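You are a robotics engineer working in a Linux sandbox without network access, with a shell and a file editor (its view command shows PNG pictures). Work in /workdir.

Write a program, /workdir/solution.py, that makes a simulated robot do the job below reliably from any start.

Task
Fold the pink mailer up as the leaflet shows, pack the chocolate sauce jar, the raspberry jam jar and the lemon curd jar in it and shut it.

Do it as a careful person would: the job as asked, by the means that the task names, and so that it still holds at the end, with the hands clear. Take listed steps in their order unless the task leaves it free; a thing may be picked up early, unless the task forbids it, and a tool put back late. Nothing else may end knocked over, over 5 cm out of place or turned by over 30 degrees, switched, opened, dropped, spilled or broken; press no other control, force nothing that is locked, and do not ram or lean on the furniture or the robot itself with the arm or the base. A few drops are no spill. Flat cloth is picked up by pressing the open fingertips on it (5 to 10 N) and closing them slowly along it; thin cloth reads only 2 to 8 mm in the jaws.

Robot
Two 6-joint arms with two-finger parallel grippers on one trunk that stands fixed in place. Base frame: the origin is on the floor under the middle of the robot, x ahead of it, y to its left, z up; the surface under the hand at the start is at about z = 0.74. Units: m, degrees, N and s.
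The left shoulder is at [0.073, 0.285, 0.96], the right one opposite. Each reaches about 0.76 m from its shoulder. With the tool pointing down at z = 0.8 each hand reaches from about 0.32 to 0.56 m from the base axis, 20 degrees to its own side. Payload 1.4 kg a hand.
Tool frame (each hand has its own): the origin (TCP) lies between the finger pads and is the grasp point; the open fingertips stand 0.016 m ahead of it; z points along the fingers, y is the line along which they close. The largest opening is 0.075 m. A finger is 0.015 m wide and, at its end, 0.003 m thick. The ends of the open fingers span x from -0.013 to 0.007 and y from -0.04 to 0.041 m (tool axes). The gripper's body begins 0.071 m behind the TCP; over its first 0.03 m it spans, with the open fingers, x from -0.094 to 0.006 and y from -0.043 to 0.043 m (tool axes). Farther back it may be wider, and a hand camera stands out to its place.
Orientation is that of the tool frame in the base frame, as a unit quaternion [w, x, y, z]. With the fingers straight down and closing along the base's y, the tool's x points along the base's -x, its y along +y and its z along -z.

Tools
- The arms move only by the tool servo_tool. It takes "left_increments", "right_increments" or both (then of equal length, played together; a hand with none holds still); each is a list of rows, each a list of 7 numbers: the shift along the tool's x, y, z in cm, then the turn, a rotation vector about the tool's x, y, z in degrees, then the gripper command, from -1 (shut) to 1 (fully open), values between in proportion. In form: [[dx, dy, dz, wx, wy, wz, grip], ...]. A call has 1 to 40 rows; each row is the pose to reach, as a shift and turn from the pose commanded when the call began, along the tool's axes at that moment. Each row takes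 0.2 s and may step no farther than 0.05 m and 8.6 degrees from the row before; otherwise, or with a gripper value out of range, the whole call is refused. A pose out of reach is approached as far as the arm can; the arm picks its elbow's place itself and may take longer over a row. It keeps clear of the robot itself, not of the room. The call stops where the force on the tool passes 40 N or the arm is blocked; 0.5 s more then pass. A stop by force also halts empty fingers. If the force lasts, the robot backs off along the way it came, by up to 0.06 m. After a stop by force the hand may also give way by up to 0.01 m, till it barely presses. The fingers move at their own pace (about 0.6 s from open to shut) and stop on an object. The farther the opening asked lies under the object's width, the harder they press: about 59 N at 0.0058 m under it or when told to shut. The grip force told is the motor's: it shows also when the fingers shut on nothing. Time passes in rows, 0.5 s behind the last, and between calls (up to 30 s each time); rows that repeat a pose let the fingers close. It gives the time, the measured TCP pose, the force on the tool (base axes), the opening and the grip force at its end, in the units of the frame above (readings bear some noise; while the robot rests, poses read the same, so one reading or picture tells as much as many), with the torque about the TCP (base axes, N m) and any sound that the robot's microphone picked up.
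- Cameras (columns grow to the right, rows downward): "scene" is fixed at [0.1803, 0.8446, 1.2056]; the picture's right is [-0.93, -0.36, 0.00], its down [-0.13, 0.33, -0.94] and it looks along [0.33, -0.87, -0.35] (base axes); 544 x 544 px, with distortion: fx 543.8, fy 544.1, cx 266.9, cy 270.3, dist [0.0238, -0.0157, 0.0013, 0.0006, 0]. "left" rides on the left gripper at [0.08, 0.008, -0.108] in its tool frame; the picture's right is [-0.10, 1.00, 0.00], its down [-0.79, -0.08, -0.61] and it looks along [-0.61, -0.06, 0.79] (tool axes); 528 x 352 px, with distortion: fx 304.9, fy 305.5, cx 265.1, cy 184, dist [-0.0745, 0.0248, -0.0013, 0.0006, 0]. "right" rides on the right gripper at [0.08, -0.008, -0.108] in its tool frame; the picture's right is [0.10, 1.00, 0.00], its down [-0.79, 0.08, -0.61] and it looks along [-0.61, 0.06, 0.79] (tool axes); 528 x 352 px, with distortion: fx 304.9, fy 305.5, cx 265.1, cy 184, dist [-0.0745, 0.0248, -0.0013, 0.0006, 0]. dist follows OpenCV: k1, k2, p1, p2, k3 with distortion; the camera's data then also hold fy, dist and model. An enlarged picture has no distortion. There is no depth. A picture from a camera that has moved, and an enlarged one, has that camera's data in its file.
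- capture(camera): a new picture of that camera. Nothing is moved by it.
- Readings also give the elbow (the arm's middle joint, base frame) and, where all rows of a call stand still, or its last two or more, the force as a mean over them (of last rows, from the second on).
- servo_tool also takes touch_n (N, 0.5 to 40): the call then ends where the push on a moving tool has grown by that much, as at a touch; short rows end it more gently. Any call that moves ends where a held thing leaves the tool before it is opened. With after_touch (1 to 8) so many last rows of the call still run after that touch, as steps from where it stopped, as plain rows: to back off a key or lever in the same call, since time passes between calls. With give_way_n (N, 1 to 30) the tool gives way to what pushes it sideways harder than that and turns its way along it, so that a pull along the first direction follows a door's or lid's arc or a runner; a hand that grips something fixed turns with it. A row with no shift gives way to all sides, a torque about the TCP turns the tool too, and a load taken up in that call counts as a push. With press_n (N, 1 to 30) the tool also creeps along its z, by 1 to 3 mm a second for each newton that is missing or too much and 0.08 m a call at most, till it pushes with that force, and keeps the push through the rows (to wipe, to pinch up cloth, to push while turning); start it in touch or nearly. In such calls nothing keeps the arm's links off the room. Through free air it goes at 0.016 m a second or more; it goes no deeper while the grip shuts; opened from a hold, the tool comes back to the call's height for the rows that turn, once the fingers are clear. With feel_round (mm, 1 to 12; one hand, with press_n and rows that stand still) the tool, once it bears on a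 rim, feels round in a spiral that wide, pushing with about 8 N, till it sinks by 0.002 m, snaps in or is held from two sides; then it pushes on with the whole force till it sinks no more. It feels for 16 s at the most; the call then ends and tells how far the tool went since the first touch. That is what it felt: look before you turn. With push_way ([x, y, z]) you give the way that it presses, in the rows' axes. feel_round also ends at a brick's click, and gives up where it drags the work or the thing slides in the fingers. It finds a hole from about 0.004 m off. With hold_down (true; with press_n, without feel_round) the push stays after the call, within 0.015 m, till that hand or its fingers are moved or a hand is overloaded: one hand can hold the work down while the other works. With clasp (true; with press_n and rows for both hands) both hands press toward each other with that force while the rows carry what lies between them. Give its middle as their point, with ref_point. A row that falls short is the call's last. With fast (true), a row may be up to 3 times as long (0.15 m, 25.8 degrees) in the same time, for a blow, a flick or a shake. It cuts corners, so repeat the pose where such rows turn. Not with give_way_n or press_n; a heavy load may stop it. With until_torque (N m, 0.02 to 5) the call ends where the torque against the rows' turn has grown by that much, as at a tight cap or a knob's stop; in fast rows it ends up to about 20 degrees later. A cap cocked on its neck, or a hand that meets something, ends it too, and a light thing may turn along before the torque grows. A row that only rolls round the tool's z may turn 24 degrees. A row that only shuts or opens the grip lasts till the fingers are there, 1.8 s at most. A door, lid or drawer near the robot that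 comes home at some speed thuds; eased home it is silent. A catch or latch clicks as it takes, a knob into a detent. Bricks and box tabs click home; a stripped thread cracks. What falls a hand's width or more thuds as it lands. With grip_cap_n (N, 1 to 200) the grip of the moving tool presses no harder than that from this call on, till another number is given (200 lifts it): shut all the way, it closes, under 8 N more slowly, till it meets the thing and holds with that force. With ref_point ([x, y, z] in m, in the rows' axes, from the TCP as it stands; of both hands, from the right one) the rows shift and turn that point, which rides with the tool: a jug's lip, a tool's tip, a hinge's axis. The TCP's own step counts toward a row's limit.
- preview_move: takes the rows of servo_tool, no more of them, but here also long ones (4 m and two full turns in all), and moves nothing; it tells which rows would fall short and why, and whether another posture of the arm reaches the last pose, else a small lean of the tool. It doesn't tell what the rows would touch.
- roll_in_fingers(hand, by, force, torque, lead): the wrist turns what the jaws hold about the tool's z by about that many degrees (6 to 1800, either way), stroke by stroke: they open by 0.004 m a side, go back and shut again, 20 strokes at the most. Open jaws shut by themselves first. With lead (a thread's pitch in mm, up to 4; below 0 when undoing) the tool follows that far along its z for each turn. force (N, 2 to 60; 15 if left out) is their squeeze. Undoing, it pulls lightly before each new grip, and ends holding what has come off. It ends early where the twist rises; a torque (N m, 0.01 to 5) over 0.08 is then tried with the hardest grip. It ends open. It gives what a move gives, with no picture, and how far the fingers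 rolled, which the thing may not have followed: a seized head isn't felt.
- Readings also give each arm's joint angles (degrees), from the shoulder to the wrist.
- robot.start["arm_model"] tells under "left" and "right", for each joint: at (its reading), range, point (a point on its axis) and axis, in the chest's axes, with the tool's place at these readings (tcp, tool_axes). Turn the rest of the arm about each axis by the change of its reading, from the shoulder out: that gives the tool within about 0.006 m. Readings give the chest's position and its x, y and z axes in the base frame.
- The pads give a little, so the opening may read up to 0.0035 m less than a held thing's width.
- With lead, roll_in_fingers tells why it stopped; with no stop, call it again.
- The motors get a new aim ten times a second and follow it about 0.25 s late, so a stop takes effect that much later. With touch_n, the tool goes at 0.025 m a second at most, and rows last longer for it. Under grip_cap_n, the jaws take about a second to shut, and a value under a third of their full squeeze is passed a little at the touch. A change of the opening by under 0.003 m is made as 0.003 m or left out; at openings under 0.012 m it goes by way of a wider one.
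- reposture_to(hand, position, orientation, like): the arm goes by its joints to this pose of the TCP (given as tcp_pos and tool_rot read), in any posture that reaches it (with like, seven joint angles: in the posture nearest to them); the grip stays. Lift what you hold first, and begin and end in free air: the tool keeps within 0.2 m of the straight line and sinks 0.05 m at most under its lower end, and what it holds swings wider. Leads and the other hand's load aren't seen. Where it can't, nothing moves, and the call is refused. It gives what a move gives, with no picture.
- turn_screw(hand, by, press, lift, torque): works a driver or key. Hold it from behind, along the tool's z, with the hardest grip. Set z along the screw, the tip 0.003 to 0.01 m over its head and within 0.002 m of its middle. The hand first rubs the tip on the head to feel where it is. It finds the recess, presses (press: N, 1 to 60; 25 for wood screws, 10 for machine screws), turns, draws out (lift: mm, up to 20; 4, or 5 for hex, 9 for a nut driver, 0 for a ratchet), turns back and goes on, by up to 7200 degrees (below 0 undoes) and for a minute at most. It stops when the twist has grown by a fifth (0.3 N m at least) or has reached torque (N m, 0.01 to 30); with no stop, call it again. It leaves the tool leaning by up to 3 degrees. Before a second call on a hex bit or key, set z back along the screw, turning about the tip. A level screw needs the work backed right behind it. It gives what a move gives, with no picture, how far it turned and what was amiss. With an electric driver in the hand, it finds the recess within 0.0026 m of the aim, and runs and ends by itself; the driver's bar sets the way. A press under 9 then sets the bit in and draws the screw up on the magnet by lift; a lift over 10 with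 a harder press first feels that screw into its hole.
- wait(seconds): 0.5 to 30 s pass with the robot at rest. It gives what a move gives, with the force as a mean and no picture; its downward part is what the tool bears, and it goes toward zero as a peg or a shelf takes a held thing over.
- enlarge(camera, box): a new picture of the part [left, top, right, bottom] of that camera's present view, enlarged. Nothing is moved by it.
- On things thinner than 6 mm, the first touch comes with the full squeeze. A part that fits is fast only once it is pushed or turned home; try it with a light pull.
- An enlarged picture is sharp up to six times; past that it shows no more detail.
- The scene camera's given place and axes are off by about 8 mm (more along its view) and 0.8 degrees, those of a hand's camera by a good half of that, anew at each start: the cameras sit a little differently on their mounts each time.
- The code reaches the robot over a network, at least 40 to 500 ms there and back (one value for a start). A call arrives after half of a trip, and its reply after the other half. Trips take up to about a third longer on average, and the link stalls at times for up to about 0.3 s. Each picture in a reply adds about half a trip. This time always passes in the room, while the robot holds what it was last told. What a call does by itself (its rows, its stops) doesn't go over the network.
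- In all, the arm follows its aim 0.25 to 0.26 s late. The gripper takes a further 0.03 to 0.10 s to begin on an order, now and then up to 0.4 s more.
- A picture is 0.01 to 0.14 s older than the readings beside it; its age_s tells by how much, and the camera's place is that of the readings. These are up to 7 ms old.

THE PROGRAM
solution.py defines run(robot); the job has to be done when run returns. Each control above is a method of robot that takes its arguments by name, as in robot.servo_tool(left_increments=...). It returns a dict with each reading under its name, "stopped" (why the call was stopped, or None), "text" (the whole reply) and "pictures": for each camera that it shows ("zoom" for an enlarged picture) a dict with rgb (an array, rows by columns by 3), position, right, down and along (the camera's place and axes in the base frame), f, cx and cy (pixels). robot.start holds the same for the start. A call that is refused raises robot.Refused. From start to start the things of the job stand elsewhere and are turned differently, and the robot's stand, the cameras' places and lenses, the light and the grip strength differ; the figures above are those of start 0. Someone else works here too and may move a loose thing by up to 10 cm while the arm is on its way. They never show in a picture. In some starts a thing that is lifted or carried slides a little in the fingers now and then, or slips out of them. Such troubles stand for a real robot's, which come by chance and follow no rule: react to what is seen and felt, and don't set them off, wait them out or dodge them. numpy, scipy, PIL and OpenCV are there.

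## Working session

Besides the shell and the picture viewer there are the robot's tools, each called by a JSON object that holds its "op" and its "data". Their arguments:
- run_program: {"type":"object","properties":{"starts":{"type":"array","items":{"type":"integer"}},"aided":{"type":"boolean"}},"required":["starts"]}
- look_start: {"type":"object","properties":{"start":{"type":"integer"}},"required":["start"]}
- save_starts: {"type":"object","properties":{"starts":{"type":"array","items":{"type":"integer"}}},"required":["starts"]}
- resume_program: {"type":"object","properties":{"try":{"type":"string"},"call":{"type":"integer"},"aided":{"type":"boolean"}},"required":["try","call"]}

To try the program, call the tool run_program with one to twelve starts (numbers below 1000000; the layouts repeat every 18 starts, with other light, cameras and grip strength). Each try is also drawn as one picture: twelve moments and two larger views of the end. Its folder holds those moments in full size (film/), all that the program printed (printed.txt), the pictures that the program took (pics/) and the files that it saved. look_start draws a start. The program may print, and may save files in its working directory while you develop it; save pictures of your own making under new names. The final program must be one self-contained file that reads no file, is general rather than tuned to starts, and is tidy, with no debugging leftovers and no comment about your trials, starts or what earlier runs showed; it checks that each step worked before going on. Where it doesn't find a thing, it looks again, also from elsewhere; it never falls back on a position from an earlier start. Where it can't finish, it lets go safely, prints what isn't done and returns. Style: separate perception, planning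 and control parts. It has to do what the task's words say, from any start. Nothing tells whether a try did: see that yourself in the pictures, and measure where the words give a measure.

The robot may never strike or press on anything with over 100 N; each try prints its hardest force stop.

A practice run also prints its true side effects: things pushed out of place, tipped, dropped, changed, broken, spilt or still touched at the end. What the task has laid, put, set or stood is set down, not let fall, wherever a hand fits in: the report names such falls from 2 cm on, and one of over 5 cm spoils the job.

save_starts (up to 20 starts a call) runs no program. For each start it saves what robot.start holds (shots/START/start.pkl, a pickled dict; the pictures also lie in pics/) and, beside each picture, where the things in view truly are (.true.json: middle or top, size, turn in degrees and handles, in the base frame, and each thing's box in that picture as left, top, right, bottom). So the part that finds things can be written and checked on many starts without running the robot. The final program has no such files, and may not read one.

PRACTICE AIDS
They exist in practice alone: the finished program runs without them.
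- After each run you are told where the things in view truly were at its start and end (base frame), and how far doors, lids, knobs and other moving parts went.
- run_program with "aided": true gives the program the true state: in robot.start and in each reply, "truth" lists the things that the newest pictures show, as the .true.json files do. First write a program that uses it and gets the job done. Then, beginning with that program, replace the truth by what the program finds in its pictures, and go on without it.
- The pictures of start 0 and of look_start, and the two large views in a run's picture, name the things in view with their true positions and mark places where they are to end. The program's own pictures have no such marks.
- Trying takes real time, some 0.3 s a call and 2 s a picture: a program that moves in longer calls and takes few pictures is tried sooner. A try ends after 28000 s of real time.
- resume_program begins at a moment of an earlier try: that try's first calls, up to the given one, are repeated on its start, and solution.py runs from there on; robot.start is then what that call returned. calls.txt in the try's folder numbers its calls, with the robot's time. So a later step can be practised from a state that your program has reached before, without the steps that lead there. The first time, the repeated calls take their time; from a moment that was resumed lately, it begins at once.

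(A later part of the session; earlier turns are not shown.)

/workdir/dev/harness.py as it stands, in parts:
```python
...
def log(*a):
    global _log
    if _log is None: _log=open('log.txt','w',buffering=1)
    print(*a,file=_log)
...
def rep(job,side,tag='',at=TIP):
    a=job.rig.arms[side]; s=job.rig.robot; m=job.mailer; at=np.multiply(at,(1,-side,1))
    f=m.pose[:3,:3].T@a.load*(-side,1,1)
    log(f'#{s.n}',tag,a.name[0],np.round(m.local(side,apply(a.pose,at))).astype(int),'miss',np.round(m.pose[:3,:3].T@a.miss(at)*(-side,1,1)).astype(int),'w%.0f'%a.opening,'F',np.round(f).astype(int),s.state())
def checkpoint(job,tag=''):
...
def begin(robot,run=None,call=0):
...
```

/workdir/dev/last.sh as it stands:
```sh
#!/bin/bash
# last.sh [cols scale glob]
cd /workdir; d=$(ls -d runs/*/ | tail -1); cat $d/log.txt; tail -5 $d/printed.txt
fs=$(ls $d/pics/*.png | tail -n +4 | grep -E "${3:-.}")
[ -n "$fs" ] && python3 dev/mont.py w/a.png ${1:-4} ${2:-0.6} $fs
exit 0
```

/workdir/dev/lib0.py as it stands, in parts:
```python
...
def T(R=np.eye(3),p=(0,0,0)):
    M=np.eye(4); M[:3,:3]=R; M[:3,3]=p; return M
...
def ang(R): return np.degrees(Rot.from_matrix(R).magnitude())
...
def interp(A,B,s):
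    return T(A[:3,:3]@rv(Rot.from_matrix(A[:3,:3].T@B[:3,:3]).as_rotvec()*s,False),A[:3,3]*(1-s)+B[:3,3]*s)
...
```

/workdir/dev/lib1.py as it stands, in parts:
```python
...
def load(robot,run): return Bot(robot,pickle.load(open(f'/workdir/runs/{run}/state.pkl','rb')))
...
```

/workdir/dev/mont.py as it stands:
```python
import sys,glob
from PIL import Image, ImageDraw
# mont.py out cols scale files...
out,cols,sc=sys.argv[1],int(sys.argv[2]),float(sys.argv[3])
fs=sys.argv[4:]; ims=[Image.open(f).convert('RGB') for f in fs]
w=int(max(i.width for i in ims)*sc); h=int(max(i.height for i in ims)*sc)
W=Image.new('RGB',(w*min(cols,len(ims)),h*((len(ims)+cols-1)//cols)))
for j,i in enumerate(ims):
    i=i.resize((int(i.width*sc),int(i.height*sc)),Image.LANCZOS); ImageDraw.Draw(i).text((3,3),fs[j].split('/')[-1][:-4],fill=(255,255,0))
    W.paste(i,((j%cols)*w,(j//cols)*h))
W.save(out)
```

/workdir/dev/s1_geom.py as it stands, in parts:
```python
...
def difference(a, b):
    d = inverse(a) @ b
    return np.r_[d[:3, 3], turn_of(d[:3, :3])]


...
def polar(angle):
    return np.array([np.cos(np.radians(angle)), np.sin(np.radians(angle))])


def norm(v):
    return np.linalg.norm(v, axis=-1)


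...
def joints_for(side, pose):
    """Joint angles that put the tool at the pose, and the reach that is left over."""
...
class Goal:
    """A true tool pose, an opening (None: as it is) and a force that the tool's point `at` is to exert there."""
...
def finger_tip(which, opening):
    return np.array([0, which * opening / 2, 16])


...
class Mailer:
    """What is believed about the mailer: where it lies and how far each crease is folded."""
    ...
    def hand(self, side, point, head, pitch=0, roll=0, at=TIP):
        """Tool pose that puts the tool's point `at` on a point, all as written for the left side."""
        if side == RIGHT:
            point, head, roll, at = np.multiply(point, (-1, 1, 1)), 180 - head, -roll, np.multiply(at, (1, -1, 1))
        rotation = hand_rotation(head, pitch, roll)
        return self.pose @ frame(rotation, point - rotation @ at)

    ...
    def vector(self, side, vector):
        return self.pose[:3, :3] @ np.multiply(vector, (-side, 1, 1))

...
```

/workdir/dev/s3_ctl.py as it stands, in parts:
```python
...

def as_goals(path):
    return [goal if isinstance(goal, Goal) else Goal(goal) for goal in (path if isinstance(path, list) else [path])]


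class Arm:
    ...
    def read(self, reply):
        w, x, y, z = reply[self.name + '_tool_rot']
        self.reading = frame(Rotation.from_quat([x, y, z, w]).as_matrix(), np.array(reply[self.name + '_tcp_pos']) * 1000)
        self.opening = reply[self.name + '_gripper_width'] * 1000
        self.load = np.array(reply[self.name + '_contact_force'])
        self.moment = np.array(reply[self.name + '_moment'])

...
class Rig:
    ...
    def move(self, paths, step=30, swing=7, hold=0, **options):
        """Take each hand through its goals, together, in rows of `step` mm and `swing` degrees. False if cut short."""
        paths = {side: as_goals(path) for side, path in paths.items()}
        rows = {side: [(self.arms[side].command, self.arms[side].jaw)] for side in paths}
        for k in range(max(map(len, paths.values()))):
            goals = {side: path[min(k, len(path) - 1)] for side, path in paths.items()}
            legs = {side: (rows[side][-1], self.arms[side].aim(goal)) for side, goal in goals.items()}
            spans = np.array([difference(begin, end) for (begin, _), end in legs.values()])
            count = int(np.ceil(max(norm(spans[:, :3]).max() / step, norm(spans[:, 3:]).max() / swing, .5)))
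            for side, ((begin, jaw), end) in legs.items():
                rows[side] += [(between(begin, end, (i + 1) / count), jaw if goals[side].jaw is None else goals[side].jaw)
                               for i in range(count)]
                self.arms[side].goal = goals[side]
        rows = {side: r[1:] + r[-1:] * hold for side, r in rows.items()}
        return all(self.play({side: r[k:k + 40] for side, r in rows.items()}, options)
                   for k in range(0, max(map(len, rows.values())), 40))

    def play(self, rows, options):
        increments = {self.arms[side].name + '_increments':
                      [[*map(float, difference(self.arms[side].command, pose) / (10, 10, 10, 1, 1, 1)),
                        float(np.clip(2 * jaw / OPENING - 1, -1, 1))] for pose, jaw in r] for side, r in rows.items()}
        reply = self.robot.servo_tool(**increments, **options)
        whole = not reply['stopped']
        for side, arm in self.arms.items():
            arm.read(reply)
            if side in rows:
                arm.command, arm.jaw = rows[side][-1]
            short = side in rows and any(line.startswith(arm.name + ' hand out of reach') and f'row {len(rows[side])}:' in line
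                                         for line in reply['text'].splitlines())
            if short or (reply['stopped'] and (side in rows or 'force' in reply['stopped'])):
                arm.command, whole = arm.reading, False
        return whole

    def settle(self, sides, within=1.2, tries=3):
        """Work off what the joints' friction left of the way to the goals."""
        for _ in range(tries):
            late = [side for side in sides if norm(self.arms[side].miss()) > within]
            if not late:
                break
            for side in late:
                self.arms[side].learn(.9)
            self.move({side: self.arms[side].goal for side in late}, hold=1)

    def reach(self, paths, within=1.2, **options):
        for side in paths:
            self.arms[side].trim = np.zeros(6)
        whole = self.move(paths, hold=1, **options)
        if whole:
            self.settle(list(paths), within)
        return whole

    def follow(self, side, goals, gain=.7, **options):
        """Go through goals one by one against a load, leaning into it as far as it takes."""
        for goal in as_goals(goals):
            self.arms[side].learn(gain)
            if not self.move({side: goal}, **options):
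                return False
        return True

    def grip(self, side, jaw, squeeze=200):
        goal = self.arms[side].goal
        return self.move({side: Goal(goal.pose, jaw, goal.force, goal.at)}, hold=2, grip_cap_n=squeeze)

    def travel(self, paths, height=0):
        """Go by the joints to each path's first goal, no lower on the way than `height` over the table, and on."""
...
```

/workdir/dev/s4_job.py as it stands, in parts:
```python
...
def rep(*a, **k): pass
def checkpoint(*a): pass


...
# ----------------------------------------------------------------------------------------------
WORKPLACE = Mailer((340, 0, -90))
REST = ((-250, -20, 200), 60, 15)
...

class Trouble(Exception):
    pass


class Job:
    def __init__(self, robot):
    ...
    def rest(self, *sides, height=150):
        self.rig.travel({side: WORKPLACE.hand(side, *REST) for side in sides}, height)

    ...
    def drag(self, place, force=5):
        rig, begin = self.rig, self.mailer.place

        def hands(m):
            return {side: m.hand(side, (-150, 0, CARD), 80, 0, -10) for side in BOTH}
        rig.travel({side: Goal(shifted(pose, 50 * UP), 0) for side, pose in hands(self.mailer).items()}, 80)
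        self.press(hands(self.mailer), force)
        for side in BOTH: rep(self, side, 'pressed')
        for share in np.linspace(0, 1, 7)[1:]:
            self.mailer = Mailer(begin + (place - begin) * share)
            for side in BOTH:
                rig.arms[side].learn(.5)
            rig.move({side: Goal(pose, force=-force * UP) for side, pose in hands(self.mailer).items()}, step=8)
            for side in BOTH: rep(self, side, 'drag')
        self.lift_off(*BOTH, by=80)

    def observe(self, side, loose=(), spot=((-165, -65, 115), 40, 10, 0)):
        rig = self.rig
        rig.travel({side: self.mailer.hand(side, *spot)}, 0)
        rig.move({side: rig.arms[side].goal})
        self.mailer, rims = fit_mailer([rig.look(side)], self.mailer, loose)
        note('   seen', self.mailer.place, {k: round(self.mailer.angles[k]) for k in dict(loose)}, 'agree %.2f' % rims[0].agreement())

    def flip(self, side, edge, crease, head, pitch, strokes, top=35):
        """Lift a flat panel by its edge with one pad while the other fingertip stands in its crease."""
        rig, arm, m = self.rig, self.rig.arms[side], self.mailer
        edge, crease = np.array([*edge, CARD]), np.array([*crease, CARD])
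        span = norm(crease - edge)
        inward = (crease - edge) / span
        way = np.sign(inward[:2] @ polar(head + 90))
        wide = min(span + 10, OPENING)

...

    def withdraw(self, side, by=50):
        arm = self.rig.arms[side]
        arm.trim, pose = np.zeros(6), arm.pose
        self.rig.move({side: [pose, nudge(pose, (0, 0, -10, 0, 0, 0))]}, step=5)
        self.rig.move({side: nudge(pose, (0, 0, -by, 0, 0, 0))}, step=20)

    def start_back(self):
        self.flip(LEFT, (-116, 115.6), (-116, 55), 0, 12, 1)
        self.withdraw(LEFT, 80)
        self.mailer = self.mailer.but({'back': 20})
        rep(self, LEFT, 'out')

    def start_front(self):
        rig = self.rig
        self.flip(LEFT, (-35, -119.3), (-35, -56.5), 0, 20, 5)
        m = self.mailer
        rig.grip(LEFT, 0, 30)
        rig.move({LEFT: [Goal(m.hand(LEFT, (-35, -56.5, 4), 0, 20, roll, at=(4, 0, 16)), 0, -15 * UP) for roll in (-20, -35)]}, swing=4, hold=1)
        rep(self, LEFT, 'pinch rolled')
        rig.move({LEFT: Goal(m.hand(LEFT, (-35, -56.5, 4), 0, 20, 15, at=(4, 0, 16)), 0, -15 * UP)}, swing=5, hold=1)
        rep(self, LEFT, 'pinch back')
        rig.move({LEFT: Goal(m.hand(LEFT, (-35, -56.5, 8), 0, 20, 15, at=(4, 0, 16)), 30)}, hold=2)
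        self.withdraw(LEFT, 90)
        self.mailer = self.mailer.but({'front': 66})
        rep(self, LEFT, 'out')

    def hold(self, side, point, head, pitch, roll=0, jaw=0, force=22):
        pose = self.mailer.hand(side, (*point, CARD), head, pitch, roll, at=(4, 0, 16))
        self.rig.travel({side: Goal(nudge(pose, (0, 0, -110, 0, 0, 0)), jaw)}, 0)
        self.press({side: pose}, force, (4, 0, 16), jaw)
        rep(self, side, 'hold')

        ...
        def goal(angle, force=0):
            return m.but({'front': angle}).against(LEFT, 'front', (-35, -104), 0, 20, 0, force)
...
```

```bash
cd /workdir; dev/last.sh 3 0.7
```

```text
   seen [342.3 -13.9 -87.6] {} agree 0.98
== CK 60 seen t=93.2 (339 -14 -87) 
   believed [342.3 -13.9 -87.6] 
#65 over l [-112  119    8] miss [0 0 1] w71 F [ 0 -2 -1] (339 -14 -87) 
#66 down l [-114  120    1] miss [2 0 0] w71 F [-1  0 20] (339 -14 -87) 
#67 close l [-113   51    3] miss [1 0 0] w66 F [ 0 -1 21] (340 -13 -87) 
#68 rolled l [-115   55    6] miss [3 9 5] w34 F [ 1  3 20] (341 -13 -87) 
#70 back l [-114   55    4] miss [ 2 -2  0] w67 F [ 0  0 17] (341 -14 -87) 
#72 out l [-130   67   85] miss [0 0 4] w68 F [0 0 0] (341 -13 -87) 
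   seen [344.2 -13.6 -88.2] {'back': 0} agree 0.98
== CK 75 back started t=123.8 (341 -13 -87) 
   believed [344.2 -13.6 -88.2] 
#80 over l [ -33 -124    9] miss [1 1 0] w72 F [0 0 0] (341 -13 -87) 
#81  > left hand OOR: row 12 (row 12: the arm would meet the robot's body; short by 0.007 m and 1.0 degrees)
#81 down l [ -27 -119    4] miss [-5 -4 -3] w72 F [ 1  3 10] (341 -13 -87) 
#82 close l [-27 -66   7] miss [-4  4 -3] w51 F [ 0 -1 13] (341 -13 -87) 
#83 rolled l [-26 -63   8] miss [-5 -6  7] w26 F [-2 -3 12] (348 -16 -87) 
#85 back l [-24 -59   7] miss [-7  4 -3] w69 F [ 0 -1  8] (349 -17 -87) 
#86  > left hand OOR: row 2 (row 2: the arm would meet the robot's body; short by 0.016 m and 2.0 degrees)
#87  > left hand OOR: row 1 (row 1: the arm would meet the robot's body; short by 0.026 m and 5.0 degrees)
#87 close l [-25 -64   7] miss [-6 -7 -3] w38 F [1 1 7] (345 -16 -87) 
#88 rolled l [-14 -49   9] miss [-17 -30  14] w0 F [-3 -4  5] (362 -25 -87) 
#90 pinch rolled l [ 0 -9  9] miss [-31 -47  -4] w0 F [ 0 -2  2] (377 -29 -87) 
#91 pinch back l [-26 -54   8] miss [-5 -2 -3] w0 F [1 1 0] (360 -20 -88) 
#94 out l [ -9 -25 164] miss [-27 -26 -42] w30 F [ 1  1 -1] (357 -20 -88) 
   seen [361.3 -22.6 -88.6] {'back': 0, 'front': 55} agree 0.75
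== CK 97 front started t=167.2 (357 -20 -88) 
   believed [361.3 -22.6 -88.6] front:55
```

```bash
cd /workdir; cat > solution.py <<'E'
import sys; sys.path.insert(0,'/workdir/dev')
from harness import *
def prev(job,side,poses):
    a=job.rig.arms[side]
    rows=[[*map(float,difference(a.command,p)/(10,10,10,1,1,1)),-1.] for p in poses]
    return job.rig.robot.r.preview_move(**{a.name+'_increments':rows})['text']
def run(robot):
    job=begin(robot,'022_start9',60); rig=job.rig; m=job.mailer; arm=rig.arms[LEFT]
    first=True
    for X in(-35,-80):
      for head,pitch,roll in[(0,20,0),(0,0,0),(0,30,20),(30,0,0),(60,0,0),(90,0,0),(90,30,0),(90,0,-40),(-30,20,0)]:
        xs=list(range(320,120,-10))
        t=prev(job,LEFT,[Mailer((x,0,-90)).hand(LEFT,(X,0,0),head,pitch,roll) for x in xs])
        if first: log(t[:900]); first=False
        r=re.search(r'row (\d+): ([^;]*)',t) or re.search(r'rows? (\d+)()',t)
        log(X,head,pitch,roll,xs[int(r.group(1))-1] if r else None,r.group(2) if r else t[:80])
E
```

```text
(no output)
```

{"op": "resume_program", "data": {"try": "022_start9", "call": 60}}

```text
start 9: the program ran to its end; ended at 97 s after 18 calls; force stops 0; side effects: none; picture: runs/023_start9/film.png
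truly, at the start (base frame, m): pink mailer middle [0.32, 0.003, 0.741], turned -96.0 degrees; chocolate sauce jar middle [0.465, -0.246, 0.759], turned 82.0 degrees; pink mailer inside top [0.324, 0.003, 0.743], turned -96.0 degrees; raspberry jam jar middle [0.472, 0.331, 0.759], turned -133.0 degrees; lemon curd jar middle [0.571, -0.195, 0.759], turned -107.0 degrees; pink mailer left outer wall middle [0.333, 0.137, 0.741], turned to -0.0 degrees (shut 90.0, open 0.0); pink mailer left wall top middle [0.337, 0.172, 0.741], turned to 0.0 degrees (shut 90.0, open 0.0); pink mailer left front ear middle [0.246, 0.136, 0.741], turned to -0.0 degrees (shut 90.0, open 0.0); pink mailer left inner wall middle [0.341, 0.206, 0.741], turned to 0.0 degrees (shut 90.0, open 0.0); pink mailer left back ear middle [0.419, 0.119, 0.741], turned to 0.0 degrees (shut 90.0, open 0.0); pink mailer front wall middle [0.232, 0.012, 0.741], turned to 0.0 degrees (shut 90.0, open 0.0); pink mailer back wall middle [0.407, -0.006, 0.741], turned to -0.0 degrees (shut 90.0, open 0.0); pink mailer left lid wing middle [0.505, 0.1, 0.741], turned to 0.0 degrees (shut 90.0, open 0.0); pink mailer right inner wall middle [0.299, -0.2, 0.741], turned to 0.0 degrees (shut 90.0, open 0.0); pink mailer lid middle [0.493, -0.015, 0.741], turned to -0.0 degrees (shut 90.0, open 0.0); pink mailer right wall top middle [0.302, -0.166, 0.741], turned to 0.0 degrees (shut 90.0, open 0.0)
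truly, at the end (base frame, m): pink mailer middle [0.339, -0.014, 0.742], turned -87.0 degrees; chocolate sauce jar middle [0.465, -0.246, 0.759], turned 82.0 degrees; pink mailer inside top [0.343, -0.014, 0.743], turned -87.0 degrees; raspberry jam jar middle [0.472, 0.331, 0.759], turned -133.0 degrees; lemon curd jar middle [0.571, -0.195, 0.759], turned -107.0 degrees; pink mailer left front ear middle [0.246, 0.106, 0.742], turned to 0.0 degrees (shut 90.0, open 0.0); pink mailer left wall top middle [0.33, 0.156, 0.742], turned to 0.2 degrees (shut 90.0, open 0.0); pink mailer left outer wall middle [0.332, 0.121, 0.741], turned to -0.0 degrees (shut 90.0, open 0.0); pink mailer left inner wall middle [0.328, 0.19, 0.742], turned to -0.0 degrees (shut 90.0, open 0.0); pink mailer front wall middle [0.252, -0.019, 0.742], turned to 0.0 degrees (shut 90.0, open 0.0); pink mailer left back ear middle [0.419, 0.116, 0.742], turned to 0.0 degrees (shut 90.0, open 0.0); pink mailer right inner wall middle [0.351, -0.218, 0.742], turned to -0.0 degrees (shut 90.0, open 0.0); pink mailer right wall top middle [0.349, -0.183, 0.742], turned to 0.2 degrees (shut 90.0, open 0.0); pink mailer right outer wall middle [0.347, -0.149, 0.741], turned to -0.0 degrees (shut 90.0, open 0.0); pink mailer right front ear middle [0.26, -0.144, 0.742], turned to 0.0 degrees (shut 90.0, open 0.0); pink mailer back wall middle [0.427, -0.009, 0.741], turned to 0.0 degrees (shut 90.0, open 0.0)
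truly, parts that move: pink mailer left outer wall turns from 90 (shut) to 0 (open) degrees: -0 at the start, -0 to -0 on the way, -0 at the end; pink mailer left wall top turns from 90 (shut) to 0 (open) degrees: 0 at the start, 0 to 0.2 on the way, 0.2 at the end; pink mailer left front ear turns from 90 (shut) to 0 (open) degrees: -0 at the start, -0 to -0 on the way, 0 at the end; pink mailer left inner wall turns from 90 (shut) to 0 (open) degrees: 0 at the start, 0 to 0 on the way, -0 at the end; pink mailer left back ear turns from 90 (shut) to 0 (open) degrees: 0 at the start, 0 to 0 on the way, 0 at the end; pink mailer front wall turns from 90 (shut) to 0 (open) degrees: 0 at the start, 0 to 0 on the way, 0 at the end; pink mailer back wall turns from 90 (shut) to 0 (open) degrees: -0 at the start, -0 to -0 on the way, 0 at the end; pink mailer left lid wing turns from 90 (shut) to 0 (open) degrees: 0 at the start, 0 to 0 on the way, 0 at the end
```

```bash
cd /workdir; cat $(ls -d runs/*/ | tail -1)/log.txt; head -70 runs/022_start9/calls.txt | tail -16; cat runs/016_start14/log.txt | cut -c1-150 | head -40
```

```text
left hand would fall short: row 13, 14, 15, 16, 17, 18, 19, 20 (row 13: the arm would meet the robot's body; short by 0.009 m and 0.0 degrees; no clear posture reaches the last pose from here)
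-35 0 20 0 200 the arm would meet the robot's body
-35 0 0 0 200 the arm would meet the robot's body
-35 0 30 20 240 the arm would meet the robot's body
-35 30 0 0 190 the arm would meet the robot's body
-35 60 0 0 180 the arm would meet the robot's body
-35 90 0 0 160 the arm would meet the robot's body
-35 90 30 0 320 the arm would meet the robot's body
-35 90 0 -40 260 the arm would meet the robot's body
-35 -30 20 0 220 the arm would meet the robot's body
-80 0 20 0 200 the arm would meet the robot's body
-80 0 0 0 200 the arm would meet the robot's body
-80 0 30 20 240 the arm would meet the robot's body
-80 30 0 0 190 the arm would meet the robot's body
-80 60 0 0 180 the arm would meet the robot's body
-80 90 0 0 160 the arm would meet the robot's body
-80 90 30 0 320 the arm would meet the robot's body
-80 90 0 -40 260 the arm would meet the robot's body
-80 -30 20 0 220 the arm would meet the robot's body
55 86.9 s servo_tool
56 88.2 s servo_tool
57 90.3 s servo_tool
58 92.4 s servo_tool
59 93.2 s servo_tool
60 93.4 s capture
61 95.7 s servo_tool
62 97.4 s servo_tool
63 98.5 s servo_tool
64 99.5 s servo_tool
65 100.6 s servo_tool
66 104.3 s servo_tool
67 110.4 s servo_tool
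68 112.5 s servo_tool
69 113.8 s servo_tool
70 115.1 s servo_tool
z0 [-35.1091 -46.6648  11.6789]
press A [ -34. -121.    6.] B [-34. -47.   8.] w 0.0744 0.0 F [-3. -6. 20.] Mx 0.58 fw:11
close A [ -34. -118.    6.] B [-35. -47.   9.] w 0.071 11.6 F [-2. -5. 19.] Mx 0.41 fw:11
roll6 A [ -35. -117.   14.] B [-35. -47.   7.] w 0.0705 8.6 F [-2. -5. 17.] Mx 0.56 fw:20
roll12 A [ -35. -113.   19.] B [-36. -50.   5.] w 0.0647 6.8 F [-1. -3. 16.] Mx 0.50 fw:25
roll18 A [ -35. -111.   23.] B [-36. -55.   4.] w 0.0588 7.0 F [-1. -1. 15.] Mx 0.37 fw:24
roll24 A [ -35. -109.   27.] B [-35. -55.   3.] w 0.0588 7.6 F [-1. -1. 16.] Mx 0.53 fw:30
roll30 A [ -35. -106.   31.] B [-35. -55.   1.] w 0.0587 7.1 F [-2. -1. 15.] Mx 0.49 fw:36
roll35 A [ -36. -103.   34.] B [-36. -55.   0.] w 0.0587 7.5 F [-2.  1. 14.] Mx 0.50 fw:41
ease A [-35. -98.  30.] B [-36. -63.   6.] w 0.042 0.1 F [-0.  3.  1.] Mx -0.02 fw:15
back A [ -35. -128.   18.] B [-36. -54.  10.] w 0.075 0.0 F [-0.  1. -0.] Mx -0.06 fw:13
up A [ -35. -123.   77.] B [-35. -48.  78.] w 0.075 0.1 F [ 0.  1. -1.] Mx 0.00 fw:13
w A [ -35. -123.   77.] B [-35. -48.  78.] w 0.075 0.0 F [ 1.  1. -1.] Mx 0.00 fw:13
z0 [-34.4752 -47.4501  11.6681]
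press A [ -35. -122.    5.] B [-36. -47.   8.] w 0.0744 0.1 F [-3. -7. 19.] Mx 0.57 fw:13
close A [ -35. -118.    5.] B [-35. -48.   9.] w 0.0699 10.9 F [-2. -6. 18.] Mx 0.38 fw:13
roll6 A [ -35. -116.   14.] B [-35. -47.   7.] w 0.0693 7.5 F [-2. -4. 16.] Mx 0.52 fw:23
roll12 A [ -35. -113.   19.] B [-35. -55.   6.] w 0.0594 4.5 F [-2. -1. 17.] Mx 0.40 fw:28
roll18 A [ -35. -112.   22.] B [-35. -57.   4.] w 0.058 9.3 F [-3. -1. 17.] Mx 0.52 fw:34
roll24 A [ -35. -110.   27.] B [-35. -57.   3.] w 0.058 9.9 F [-2.  1. 16.] Mx 0.47 fw:40
roll30 A [ -36. -107.   31.] B [-36. -57.   1.] w 0.058 9.2 F [-2. -1. 15.] Mx 0.49 fw:46
roll35 A [ -36. -104.   34.] B [-36. -57.   0.] w 0.058 9.0 F [-1. -0. 16.] Mx 0.53 fw:51
ease A [ -38. -102.   39.] B [-38. -61.   9.] w 0.0511 10.6 F [-0. -1.  7.] Mx 0.36 fw:53
back A [ -36. -128.   18.] B [-36. -54.   9.] w 0.0746 0.1 F [1. 1. 3.] Mx 0.08 fw:24
up A [ -36. -124.   77.] B [-36. -49.  77.] w 0.0748 0.1 F [1. 1. 0.] Mx 0.07 fw:24
w A [ -37. -125.   77.] B [-37. -50.  77.] w 0.0748 0.2 F [-0.  0. -0.] Mx 0.00 fw:24
z0 [-35.1636 -47.1818  11.6338]
press A [ -35. -121.    6.] B [-35. -47.   9.] w 0.0743 0.0 F [-2. -6. 18.] Mx 0.54 fw:24
close A [ -34. -115.    6.] B [-34. -49.   9.] w 0.0659 8.3 F [-2. -4. 16.] Mx 0.31 fw:24
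roll6 A [ -35. -113.   13.] B [-35. -51.   7.] w 0.0622 7.4 F [-2. -4. 15.] Mx 0.41 fw:34
roll12 A [ -36. -110.   17.] B [-36. -56.   5.] w 0.0553 14.3 F [-2. -3. 16.] Mx 0.36 fw:40
roll18 A [ -36. -108.   21.] B [-36. -56.   4.] w 0.0551 12.8 F [-2. -3. 17.] Mx 0.49 fw:46
roll24 A [ -36. -106.   25.] B [-35. -56.   2.] w 0.0549 12.0 F [-2. -0. 16.] Mx 0.48 fw:52
roll30 A [ -36. -104.   29.] B [-35. -57.   1.] w 0.0547 11.2 F [-2. -0. 14.] Mx 0.41 fw:58
roll35 A [ -36. -101.   32.] B [-36. -57.   0.] w 0.0545 10.0 F [-1.  1. 14.] Mx 0.43 fw:64
ease A [-36. -92.  39.] B [-36. -63.  18.] w 0.0357 8.0 F [-1. -0.  6.] Mx 0.29 fw:73
back A [ -35. -123.   18.] B [-36. -49.  10.] w 0.0746 0.1 F [0. 1. 2.] Mx 0.04 fw:34
up A [ -35. -123.   78.] B [-35. -48.  77.] w 0.0747 0.1 F [-0. -0. -0.] Mx 0.02 fw:34
w A [ -35. -123.   78.] B [-35. -48.  77.] w 0.0747 0.0 F [-0. -1. -1.] Mx 0.02 fw:34
z0 [-35.7366 -48.3077  11.5046]
```

```bash
cd /workdir; cat runs/015_start14/log.txt | cut -c1-150 | head -24; grep -n "def run" -A28 runs/015_start14/solution.py | cut -c1-170
```

```text
z0 6.136730400841487
press A [ -34.3 -123.     3.8] B [-35.2 -48.6  12.6] w 0.075 0.1 F [-3. -3. 23.] Mx -0.97 
level6.0 A [ -34.2 -123.1    3.3] B [-35.4 -48.5  10.4] w 0.075 0.0 F [-3. -2. 21.] Mx -0.94 
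level5.0 A [ -34.3 -122.8    3.1] B [-35.6 -48.1   9.1] w 0.075 0.0 F [-3. -5. 23.] Mx -0.22 
level4.0 A [ -35.  -122.2    3.8] B [-36.3 -48.    8.7] w 0.0744 0.1 F [-3. -8. 22.] Mx 0.63 
close A [ -35.2 -118.6    3.5] B [-36.4 -47.8   8.6] w 0.071 12.1 F [-2. -6. 21.] Mx 0.24 
roll0 A [ -35.5 -118.6    7.3] B [-36.7 -47.7   7.7] w 0.0709 12.2 F [-2. -6. 20.] Mx 0.57 fw:4
roll6 A [ -36.  -117.6   12.9] B [-36.9 -47.3   6.4] w 0.0706 10.2 F [-1. -4. 16.] Mx 0.69 fw:11
roll12 A [ -34.4 -108.5   17.1] B [-35.2 -48.2   5.1] w 0.0615 0.1 F [-1. -1. 16.] Mx 0.38 
back A [ -34.3 -109.6    6.8] B [-35.7 -48.3   6.9] w 0.0613 0.0 F [-3. -5. 26.] Mx 0.59 
STOP stopped in row 1 (left hand): the force on the tool passed its limit at 40 N (the readings are from after the stop); the commanded pose is now th
open A [ -33.5 -120.3   11.5] B [-35.1 -45.3  10.5] w 0.075 0.0 F [-1. -2.  4.] Mx 0.02 fw:1
up A [ -34.2 -122.1   63.1] B [-34.1 -47.1  63.6] w 0.075 0.0 F [ 0. -0. -2.] Mx 0.00 fw:1
w A [ -34.3 -122.1   64. ] B [-34.2 -47.1  64.5] w 0.075 0.1 F [-0. -0. -1.] Mx 0.02 fw:1
z0 6.556123246254705
press A [ -34.1 -121.1    3.2] B [-35.5 -46.6  11.6] w 0.075 0.2 F [-5. -3. 30.] Mx -1.23 fw:1
level6.0 A [ -33.8 -121.     2.9] B [-35.3 -46.4   9.8] w 0.075 0.1 F [-4. -4. 27.] Mx -1.12 fw:1
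level5.0 A [ -33.9 -121.     3. ] B [-35.6 -46.2   9.1] w 0.075 0.1 F [-3. -5. 26.] Mx -0.67 fw:1
level4.0 A [ -35.  -119.8    2.5] B [-36.9 -45.5   8.1] w 0.0745 0.2 F [-2. -9. 26.] Mx 0.67 fw:1
close A [ -34.7 -117.9    2.8] B [-36.6 -45.5   8.2] w 0.0727 15.7 F [-2. -7. 26.] Mx 0.57 fw:1
roll0 A [ -34.5 -118.1    6.5] B [-35.9 -45.5   7.1] w 0.0726 15.1 F [-3. -5. 25.] Mx 0.72 fw:6
roll6 A [ -34.3 -117.    12.9] B [-35.3 -46.9   5.8] w 0.0705 14.3 F [-3. -7. 22.] Mx 0.70 fw:13
roll12 A [ -36.  -115.    18.4] B [-36.9 -48.7   4.5] w 0.0678 10.0 F [-2. -5. 20.] Mx 0.71 fw:19
roll18 A [ -35.8 -113.4   22.9] B [-36.6 -54.6   2.7] w 0.0622 7.5 F [-3. -3. 21.] Mx 0.69 fw:26
3:def run(robot):
4-    b=Bot(robot)
5-    A=(0,-37.5,16); B=(0,37.5,16); X=-35
6-    R=lambda r: ori(0,20,r)
7-    for press,cap in((24,12),(30,18)):
8-        M=b.mailer()
9-        b.move(left=tipT(M,[X,-123,60],R(7),A),gl=1)
10-        b.move(left=tipT(M,[X,-123,14],R(7),A),step=.015)
11-        b.move(left=tipT(M,[X,-123,-8],R(7),A),step=.002,touch_n=5)
12-        pa=b.tip('left',M,A); z0=pa[2]; log('z0',z0)
13-        mom=lambda: (M[:3,:3].T@b.last['left_moment'])[0]
14-        fz=lambda: b.last['left_contact_force'][2]
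15-        def rep(t):
16-            w=b.last['left_gripper_width']*500
17-            log(t,'A',b.tip('left',M,(0,-w,16)).round(1),'B',b.tip('left',M,(0,w,16)).round(1),'w',b.last['left_gripper_width'],b.last['left_grasp_force'],'F',(M[:3,:3
18-        pa[2]=z0-press
19-        b.move(left=tipT(M,pa,R(7),A),step=.003); rep('press')
20-        for r in np.arange(6,-4,-1.):
21-            b.move(left=tipT(M,pa,R(r),A)); rep(f'level{r}')
22-            if mom()>-.1: break
23-        b.move(gl=.6,hold=3,grip_cap_n=cap); rep('close')
24-        pb=(inv(M)@b.cmd['left']@[0,.0375,.016,1])[:3]*1000
25-        for r in(0,6,12,18,24,30,35):
26-            pb[2]-=np.clip((press-fz())*.7,-3,4)+.8
27-            b.move(left=tipT(M,pb,R(-r),B),turn=6); rep(f'roll{r}')
28-            if b.last['left_grasp_force']<2: break
29-        b.cap('left')
30-        b.move(left=tipT(M,pb,R(-max(r-15,0)),B),turn=4); rep(f'back')
31-        b.move(gl=1,hold=2); rep('open')
```

```bash
cd /workdir; python3 - <<'E'
s=open('dev/s4_job.py').read()
a=s.index('    def flip('); b=s.index('    def withdraw(')
s=s[:a]+'''    def flip(self, side, edge, crease, head, pitch, strokes, top=35, press=30, bias=5, cap=15, fine=False):
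        """Lift a flat panel by its edge with one pad while the other fingertip stands in its crease."""
        rig, arm, m = self.rig, self.rig.arms[side], self.mailer
        edge, crease = np.array([*edge, CARD]), np.array([*crease, CARD])
        span = norm(crease - edge)
        inward = (crease - edge) / span
        way = np.sign(inward[:2] @ polar(head + 90))
        wide = span + 8

        def stance(roll, opening, jaw, down=0, push=0, share=1., rise=0):
            at = finger_tip(way, opening) + (4 * np.sign(pitch), 0, 0)
            pose = m.hand(side, crease + 4 * inward + rise * UP, head, pitch, -way * roll, at)
            return Goal(pose, jaw, m.vector(side, push * inward - down * UP), at * (1, -side * share, 1))
        rig.travel({side: stance(-2.5, wide, wide, rise=70)}, 0)
        rig.reach({side: stance(-2.5, wide, wide, rise=8)}, step=20)
        rig.move({side: [stance(-2.5, wide, wide, rise=-2), stance(-2.5, wide, wide, press, 0, .6)]}, step=8, hold=1)
        rep(self, side, 'down', finger_tip(-way, arm.opening))
        for stroke in range(strokes):
            rig.move({side: stance(-2.5, span + 4, 0, press, bias, .6)}, grip_cap_n=cap)
            rig.grip(side, 0, cap)
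            rep(self, side, 'close', finger_tip(way, arm.opening))
            if arm.opening < 20:
                break
            goals = [stance(roll, span + 3, 0, press, bias) for roll in np.linspace(1, top, 6)]
            for g in (goals if fine else [goals]):
                rig.move({side: g}, swing=4)
                rep(self, side, 'rolled', finger_tip(way, arm.opening))
            if arm.opening < 20:
                break
            rig.move({side: stance(14, arm.opening, 0, press, bias / 2)}, swing=5)
            rig.move({side: stance(14, span + 6, span + 6, 20)}, hold=1)
            rep(self, side, 'back', finger_tip(way, arm.opening))
            if stroke + 1 < strokes:
                rig.move({side: stance(-2.5, span + 6, span + 6, press)}, swing=5)

'''+s[b:]
s=s.replace("0, 12, 1)","0, 14, 1, fine=True)").replace("0, 20, 5)","0, 16, 5)")
s=s.replace("WORKPLACE = Mailer((340, 0, -90))","WORKPLACE = Mailer((350, 0, -90))")
open('dev/s4_job.py','w').write(s)
s=open('dev/s3_ctl.py').read()
s=s.replace("goal.force, goal.at)}, hold=2, grip_cap_n=squeeze)","goal.force, goal.at)}, grip_cap_n=squeeze)")
open('dev/s3_ctl.py','w').write(s)
s=open('dev/harness.py').read()
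s=s.replace("'w%.0f'%a.opening,","'w%.0f/%.0f'%(a.opening,s.last[a.name+'_grasp_force']),")
open('dev/harness.py','w').write(s)
E
cat > solution.py <<'E'
import sys; sys.path.insert(0,'/workdir/dev')
from harness import *
def run(robot):
    job=begin(robot,'022_start9',60); job.drag(np.array((400,15,-90))); job.rest(RIGHT,height=0); job.observe(LEFT); checkpoint(job,'seen')
    job.start_back(); job.observe(LEFT,{'back':8}); checkpoint(job,'back started')
    job.start_front(); job.observe(LEFT,{'back':3,'front':10}); checkpoint(job,'front started')
E
sed -i "s/            for side in BOTH: rep(self, side, 'drag')//; s/        for side in BOTH: rep(self, side, 'pressed')//" dev/s4_job.py
```

```text
(no output)
```

{"op": "resume_program", "data": {"try": "022_start9", "call": 60, "aided": true}}

```text
start 9: the program ran to its end; ended at 178 s after 55 calls; force stops 0; side effects: none; picture: runs/024_start9/film.png
truly, at the start (base frame, m): pink mailer middle [0.32, 0.003, 0.741], turned -96.0 degrees; chocolate sauce jar middle [0.465, -0.246, 0.759], turned 82.0 degrees; pink mailer inside top [0.324, 0.003, 0.743], turned -96.0 degrees; raspberry jam jar middle [0.472, 0.331, 0.759], turned -133.0 degrees; lemon curd jar middle [0.571, -0.195, 0.759], turned -107.0 degrees; pink mailer left outer wall middle [0.333, 0.137, 0.741], turned to -0.0 degrees (shut 90.0, open 0.0); pink mailer left wall top middle [0.337, 0.172, 0.741], turned to 0.0 degrees (shut 90.0, open 0.0); pink mailer left front ear middle [0.246, 0.136, 0.741], turned to -0.0 degrees (shut 90.0, open 0.0); pink mailer left inner wall middle [0.341, 0.206, 0.741], turned to 0.0 degrees (shut 90.0, open 0.0); pink mailer left back ear middle [0.419, 0.119, 0.741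], turned to 0.0 degrees (shut 90.0, open 0.0); pink mailer front wall middle [0.232, 0.012, 0.741], turned to 0.0 degrees (shut 90.0, open 0.0); pink mailer back wall middle [0.407, -0.006, 0.741], turned to -0.0 degrees (shut 90.0, open 0.0); pink mailer left lid wing middle [0.505, 0.1, 0.741], turned to 0.0 degrees (shut 90.0, open 0.0); pink mailer right inner wall middle [0.299, -0.2, 0.741], turned to 0.0 degrees (shut 90.0, open 0.0); pink mailer lid middle [0.493, -0.015, 0.741], turned to -0.0 degrees (shut 90.0, open 0.0); pink mailer right wall top middle [0.302, -0.166, 0.741], turned to 0.0 degrees (shut 90.0, open 0.0)
truly, at the end (base frame, m): pink mailer middle [0.374, 0.022, 0.742], turned -84.0 degrees; chocolate sauce jar middle [0.465, -0.246, 0.759], turned 82.0 degrees; pink mailer inside top [0.378, 0.023, 0.743], turned -84.0 degrees; raspberry jam jar middle [0.472, 0.331, 0.759], turned -133.0 degrees; lemon curd jar middle [0.571, -0.195, 0.759], turned -107.0 degrees; pink mailer left wall top middle [0.356, 0.191, 0.742], turned to 1.0 degrees (shut 90.0, open 0.0); pink mailer left front ear middle [0.274, 0.137, 0.742], turned to 1.2 degrees (shut 90.0, open 0.0); pink mailer left inner wall middle [0.352, 0.225, 0.742], turned to 0.0 degrees (shut 90.0, open 0.0); pink mailer left outer wall middle [0.359, 0.156, 0.742], turned to 0.0 degrees (shut 90.0, open 0.0); pink mailer left back ear middle [0.447, 0.156, 0.742], turned to 0.4 degrees (shut 90.0, open 0.0); pink mailer front wall middle [0.287, 0.013, 0.742], turned to 0.0 degrees (shut 90.0, open 0.0); pink mailer right inner wall middle [0.397, -0.181, 0.742], turned to -0.0 degrees (shut 90.0, open 0.0); pink mailer right wall top middle [0.393, -0.147, 0.742], turned to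 0.2 degrees (shut 90.0, open 0.0); pink mailer back wall middle [0.462, 0.032, 0.742], turned to 0.5 degrees (shut 90.0, open 0.0); pink mailer right front ear middle [0.302, -0.111, 0.742], turned to 0.0 degrees (shut 90.0, open 0.0); pink mailer right outer wall middle [0.389, -0.112, 0.742], turned to -0.0 degrees (shut 90.0, open 0.0)
truly, parts that move: pink mailer left outer wall turns from 90 (shut) to 0 (open) degrees: -0 at the start, -0 to 1.1 on the way, 0 at the end; pink mailer left wall top turns from 90 (shut) to 0 (open) degrees: 0 at the start, 0 to 1 on the way, 1 at the end; pink mailer left front ear turns from 90 (shut) to 0 (open) degrees: -0 at the start, -0 to 1.3 on the way, 1.2 at the end; pink mailer left inner wall turns from 90 (shut) to 0 (open) degrees: 0 at the start, 0 to 0 on the way, 0 at the end; pink mailer left back ear turns from 90 (shut) to 0 (open) degrees: 0 at the start, 0 to 0.7 on the way, 0.4 at the end; pink mailer front wall turns from 90 (shut) to 0 (open) degrees: 0 at the start, 0 to 0.2 on the way, 0 at the end; pink mailer back wall turns from 90 (shut) to 0 (open) degrees: -0 at the start, -0 to 10.8 on the way, 0.5 at the end; pink mailer left lid wing turns from 90 (shut) to 0 (open) degrees: 0 at the start, 0 to 0.1 on the way, 0.1 at the end
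```

```bash
cd /workdir; dev/last.sh 3 0.7
```

```text
   seen [393.3  11.1 -89.2] {} agree 0.98
== CK 78 seen t=117.5 (389 13 -88) 
   believed [393.3  11.1 -89.2] 
#84 down l [-115  117   -2] miss [3 3 3] w69/0 F [ 0 -3 30] (389 13 -88) 
#86 close l [-115   51   -1] miss [2 1 5] w64/16 F [ 0  7 27] (390 13 -89) 
#87 rolled l [-114   51   -1] miss [2 0 5] w64/15 F [ 1  6 29] (390 13 -89) back:4
#88 rolled l [-115   54   -1] miss [ 3 -3  5] w63/13 F [ 0  8 28] (390 13 -89) back:11
#89 STOP stopped in row 2 (left hand): the arm was blocked (hand on something outside); the commanded pose is now the measured one
#89 rolled l [-113   57    4] miss [ 1 -4  1] w58/0 F [0 0 0] (392 13 -89) 
#90 rolled l [-127   47    0] miss [15 31 14] w4/0 F [ 1  2 37] (385 16 -86) 
#91 STOP stopped in row 1 (left hand): the arm was blocked (hand on something outside); the commanded pose is now the measured one
#91 rolled l [-124   51    5] miss [12 28 14] w0/30 F [ 1 -2  2] (385 17 -87) 
#92 STOP stopped in row 9 (left hand): the arm was blocked (hand on something outside); the commanded pose is now the measured one
#92 rolled l [-137   34    4] miss [24 43 18] w0/30 F [ 0 -1  1] (376 20 -84) 
#94 out l [-156   -7   66] miss [5 7 9] w0/30 F [1 0 0] (374 22 -83) 
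   seen [384.4  18.6 -88.6] {'back': 28} agree 0.21
== CK 97 back started t=147.6 (374 22 -83) 
   believed [384.4  18.6 -88.6] back:28
#103 down l [ -35 -120    0] miss [ 4 -3  1] w70/0 F [ 0  8 28] (374 22 -83) 
#105 close l [-34 -83   0] miss [ 3 16  3] w38/3 F [ 0 -2 30] (374 22 -83) 
#106 rolled l [-32 -89  10] miss [ 1 11 13] w0/25 F [ 2 -2 29] (374 22 -83) 
#108 pinch rolled l [-31 -85   8] miss [ 0 29 -3] w0/24 F [ 2 -3 19] (374 22 -83) 
#109 pinch back l [-31 -81   4] miss [ 0 24  1] w0/25 F [ 1 -3 18] (374 22 -83) 
#112 out l [-69 -92  87] miss [6 9 6] w30/0 F [ 1 -1 -1] (374 22 -84) 
   seen [375.2  23.3 -85. ] {'back': 30, 'front': 61} agree 0.50
== CK 115 front started t=177.3 (374 22 -84) 
   believed [375.2  23.3 -85. ] front:61 back:30
```

```bash
cd /workdir; python3 - <<'E'
import sys,pickle; sys.path.insert(0,'/workdir/dev')
from harness import *
job=pickle.load(open('runs/024_start9/ck_78.pkl','rb'))[0]; m=job.mailer; arm=job.rig.arms[LEFT]; arm.trim*=0
def t(point,head,pitch,roll,at,f):
    p=m.hand(LEFT,point,head,pitch,roll,at); a=arm.aim(Goal(p)); b=arm.aim(Goal(p,None,m.vector(LEFT,f),at))
    print(point,roll,f,'d',b[:3,3]-a[:3,3],'|%.0f|'%norm(b[:3,3]-a[:3,3]),'rot %.1f'%norm(difference(a,b)[3:]),joints_for(LEFT,b)[0]-joints_for(LEFT,a)[0])
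for r in(-2.5,1,8,15,21,35): t((-116,51,3),0,14,r,(4,-32,16),(0,-5,-30))
for r in(-2.5,15,35): t((-35,-53,3),0,16,-r,(4,33,16),(0,5,-30))
import lib0
for run in('015_start14','016_start14','017_start14','018_start14'):
    try: T=pickle.load(open(f'runs/{run}/trace.pkl','rb'))
    except Exception as e: continue
    d=[(np.linalg.norm(c[h][:3,3]-r[h+'_tcp_pos'])*1000,lib0.ang(c[h][:3,:3].T@lib0.read(r,h)[:3,:3])) for c,hs,r in T for h in hs if not r['stopped']]
    print(run,np.max(d,0))
E
```

```text
(-116, 51, 3) -2.5 (0, -5, -30) d [-80.3  26.8 -78.6] |115| rot 16.6 [ 0.7  9.8  5.6  1.3  0.3 -0.4]
(-116, 51, 3) 1 (0, -5, -30) d [-95.3  30.6 -75.5] |125| rot 20.0 [ 0.7  9.8  5.9  4.2 -0.7  0.2]
(-116, 51, 3) 8 (0, -5, -30) d [-124.8   38.9  -71.7] |149| rot 26.7 [ 0.7  9.8  6.3 10.1 -2.6  1.4]
(-116, 51, 3) 15 (0, -5, -30) d [-152.5   48.1  -71.2] |175| rot 33.0 [ 0.7  9.8  6.7 15.6 -4.5  2.6]
(-116, 51, 3) 21 (0, -5, -30) d [-173.8   56.7  -73.5] |197| rot 38.0 [ 0.7  9.8  7.  20.1 -6.1  3.6]
(-116, 51, 3) 35 (0, -5, -30) d [-210.2   77.9  -87.6] |241| rot 47.5 [ 0.7  9.7  7.2 29.2 -9.3  5.7]
(-35, -53, 3) 2.5 (0, 5, -30) d [-53.   54.8 -45. ] |89| rot 15.4 [-1.   7.5  3.9  3.8 -0.9  0.6]
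(-35, -53, 3) -15 (0, 5, -30) d [  6.4  29.4 -60.2] |67| rot 7.1 [-1.   7.5  3.1 -8.8  7.  -2.3]
(-35, -53, 3) -35 (0, 5, -30) d [ 68.3   8.5 -98.9] |120| rot 21.8 [ -1.    7.4   1.9 -24.3  12.5  -5.5]
```

```bash
cd /workdir; python3 - <<'E'
s=open('dev/s3_ctl.py').read()
s=s.replace('''def as_goals(path):''','''class Trouble(Exception):
    """A step did not go as it should."""


def as_goals(path):''')
s=s.replace(" degrees. False if cut short.\"\"\""," degrees.\"\"\"")
s=s.replace('''        return all(self.play({side: r[k:k + 40] for side, r in rows.items()}, options)
                   for k in range(0, max(map(len, rows.values())), 40))
''','''        for k in range(0, max(map(len, rows.values())), 40):
            self.play({side: r[k:k + 40] for side, r in rows.items()}, options)
''')
s=s.replace('''        return whole

    def settle''','''        if not whole:
            raise Trouble(reply['stopped'] or 'a pose was out of reach')

    def settle''')
s=s.replace('''        whole = self.move(paths, hold=1, **options)
        if whole:
            self.settle(list(paths), within)
        return whole
''','''        self.move(paths, hold=1, **options)
        self.settle(list(paths), within)
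''')
s=s.replace('''            if not self.move({side: goal}, **options):
                return False
        return True
''','''            self.move({side: goal}, **options)
''')
s=s.replace("        return self.move(","        self.move(")
open('dev/s3_ctl.py','w').write(s)
s=open('dev/s4_job.py').read()
s=s.replace('''class Trouble(Exception):
    pass


''','')
s=s.replace("top=35, press=30, bias=5, cap=15,","top=35, press=18, bias=4, cap=11,")
s=s.replace('''            goals = [stance(roll, span + 3, 0, press, bias) for roll in np.linspace(1, top, 6)]
''','''            goals = [stance(roll, span + 3, 0, np.interp(roll, (12, 35), (press, 11)), np.interp(roll, (10, 35), (bias, -2)))
                     for roll in np.linspace(1, top, 6)]
''')
s=s.replace("stance(14, arm.opening, 0, press, bias / 2)","stance(14, arm.opening, 0, 12)").replace("stance(14, span + 6, span + 6, 20)","stance(14, span + 6, span + 6, 12)")
s=s.replace("0, -15 * UP)","0, -10 * UP)").replace("jaw=0, force=22)","jaw=0, force=18)")
open('dev/s4_job.py','w').write(s)
E
cat > solution.py <<'E'
import sys; sys.path.insert(0,'/workdir/dev')
from harness import *
def run(robot):
    job=begin(robot,'024_start9',78)
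    job.start_back(); job.observe(LEFT,{'back':8}); checkpoint(job,'back started')
    job.start_front(); job.observe(LEFT,{'back':3,'front':10}); checkpoint(job,'front started')
E
```

```text
(no output)
```

{"op": "resume_program", "data": {"try": "024_start9", "call": 78, "aided": true}}

```text
start 9: the program ran to its end; ended at 173 s after 35 calls; force stops 0; side effects: none; picture: runs/025_start9/film.png
truly, at the start (base frame, m): pink mailer middle [0.32, 0.003, 0.741], turned -96.0 degrees; chocolate sauce jar middle [0.465, -0.246, 0.759], turned 82.0 degrees; pink mailer inside top [0.324, 0.003, 0.743], turned -96.0 degrees; raspberry jam jar middle [0.472, 0.331, 0.759], turned -133.0 degrees; lemon curd jar middle [0.571, -0.195, 0.759], turned -107.0 degrees; pink mailer left outer wall middle [0.333, 0.137, 0.741], turned to -0.0 degrees (shut 90.0, open 0.0); pink mailer left wall top middle [0.337, 0.172, 0.741], turned to 0.0 degrees (shut 90.0, open 0.0); pink mailer left front ear middle [0.246, 0.136, 0.741], turned to -0.0 degrees (shut 90.0, open 0.0); pink mailer left inner wall middle [0.341, 0.206, 0.741], turned to 0.0 degrees (shut 90.0, open 0.0); pink mailer left back ear middle [0.419, 0.119, 0.741], turned to 0.0 degrees (shut 90.0, open 0.0); pink mailer front wall middle [0.232, 0.012, 0.741], turned to 0.0 degrees (shut 90.0, open 0.0); pink mailer back wall middle [0.407, -0.006, 0.741], turned to -0.0 degrees (shut 90.0, open 0.0); pink mailer left lid wing middle [0.505, 0.1, 0.741], turned to 0.0 degrees (shut 90.0, open 0.0); pink mailer right inner wall middle [0.299, -0.2, 0.741], turned to 0.0 degrees (shut 90.0, open 0.0); pink mailer lid middle [0.493, -0.015, 0.741], turned to -0.0 degrees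 (shut 90.0, open 0.0); pink mailer right wall top middle [0.302, -0.166, 0.741], turned to 0.0 degrees (shut 90.0, open 0.0)
truly, at the end (base frame, m): pink mailer middle [0.384, 0.016, 0.745], turned -90.0 degrees; chocolate sauce jar middle [0.465, -0.246, 0.759], turned 82.0 degrees; pink mailer inside top [0.388, 0.016, 0.747], turned -90.0 degrees; raspberry jam jar middle [0.472, 0.331, 0.759], turned -133.0 degrees; lemon curd jar middle [0.571, -0.195, 0.759], turned -107.0 degrees; pink mailer left front ear middle [0.298, 0.141, 0.751], turned to 0.3 degrees (shut 90.0, open 0.0); pink mailer left wall top middle [0.384, 0.186, 0.745], turned to 0.3 degrees (shut 90.0, open 0.0); pink mailer left outer wall middle [0.384, 0.151, 0.745], turned to 0.0 degrees (shut 90.0, open 0.0); pink mailer left inner wall middle [0.385, 0.22, 0.746], turned to 0.0 degrees (shut 90.0, open 0.0); pink mailer left back ear middle [0.471, 0.141, 0.742], turned to -0.0 degrees (shut 90.0, open 0.0); pink mailer front wall middle [0.297, 0.016, 0.751], turned to 0.0 degrees (shut 90.0, open 0.0); pink mailer right inner wall middle [0.384, -0.188, 0.746], turned to -0.0 degrees (shut 90.0, open 0.0); pink mailer right wall top middle [0.384, -0.154, 0.745], turned to 0.2 degrees (shut 90.0, open 0.0); pink mailer right front ear middle [0.298, -0.109, 0.751], turned to 0.0 degrees (shut 90.0, open 0.0); pink mailer right outer wall middle [0.384, -0.119, 0.745], turned to 0.0 degrees (shut 90.0, open 0.0); pink mailer back wall middle [0.472, 0.016, 0.742], turned to 4.6 degrees (shut 90.0, open 0.0)
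truly, parts that move: pink mailer left outer wall turns from 90 (shut) to 0 (open) degrees: -0 at the start, -0 to 0.3 on the way, 0 at the end; pink mailer left wall top turns from 90 (shut) to 0 (open) degrees: 0 at the start, 0 to 0.3 on the way, 0.3 at the end; pink mailer left front ear turns from 90 (shut) to 0 (open) degrees: -0 at the start, -0 to 0.3 on the way, 0.3 at the end; pink mailer left inner wall turns from 90 (shut) to 0 (open) degrees: 0 at the start, 0 to 0 on the way, 0 at the end; pink mailer left back ear turns from 90 (shut) to 0 (open) degrees: 0 at the start, 0 to 14 on the way, -0 at the end; pink mailer front wall turns from 90 (shut) to 0 (open) degrees: 0 at the start, -0.2 to 0 on the way, 0 at the end; pink mailer back wall turns from 90 (shut) to 0 (open) degrees: -0 at the start, -0 to 21 on the way, 4.6 at the end; pink mailer left lid wing turns from 90 (shut) to 0 (open) degrees: 0 at the start, 0 to 0 on the way, 0 at the end
```

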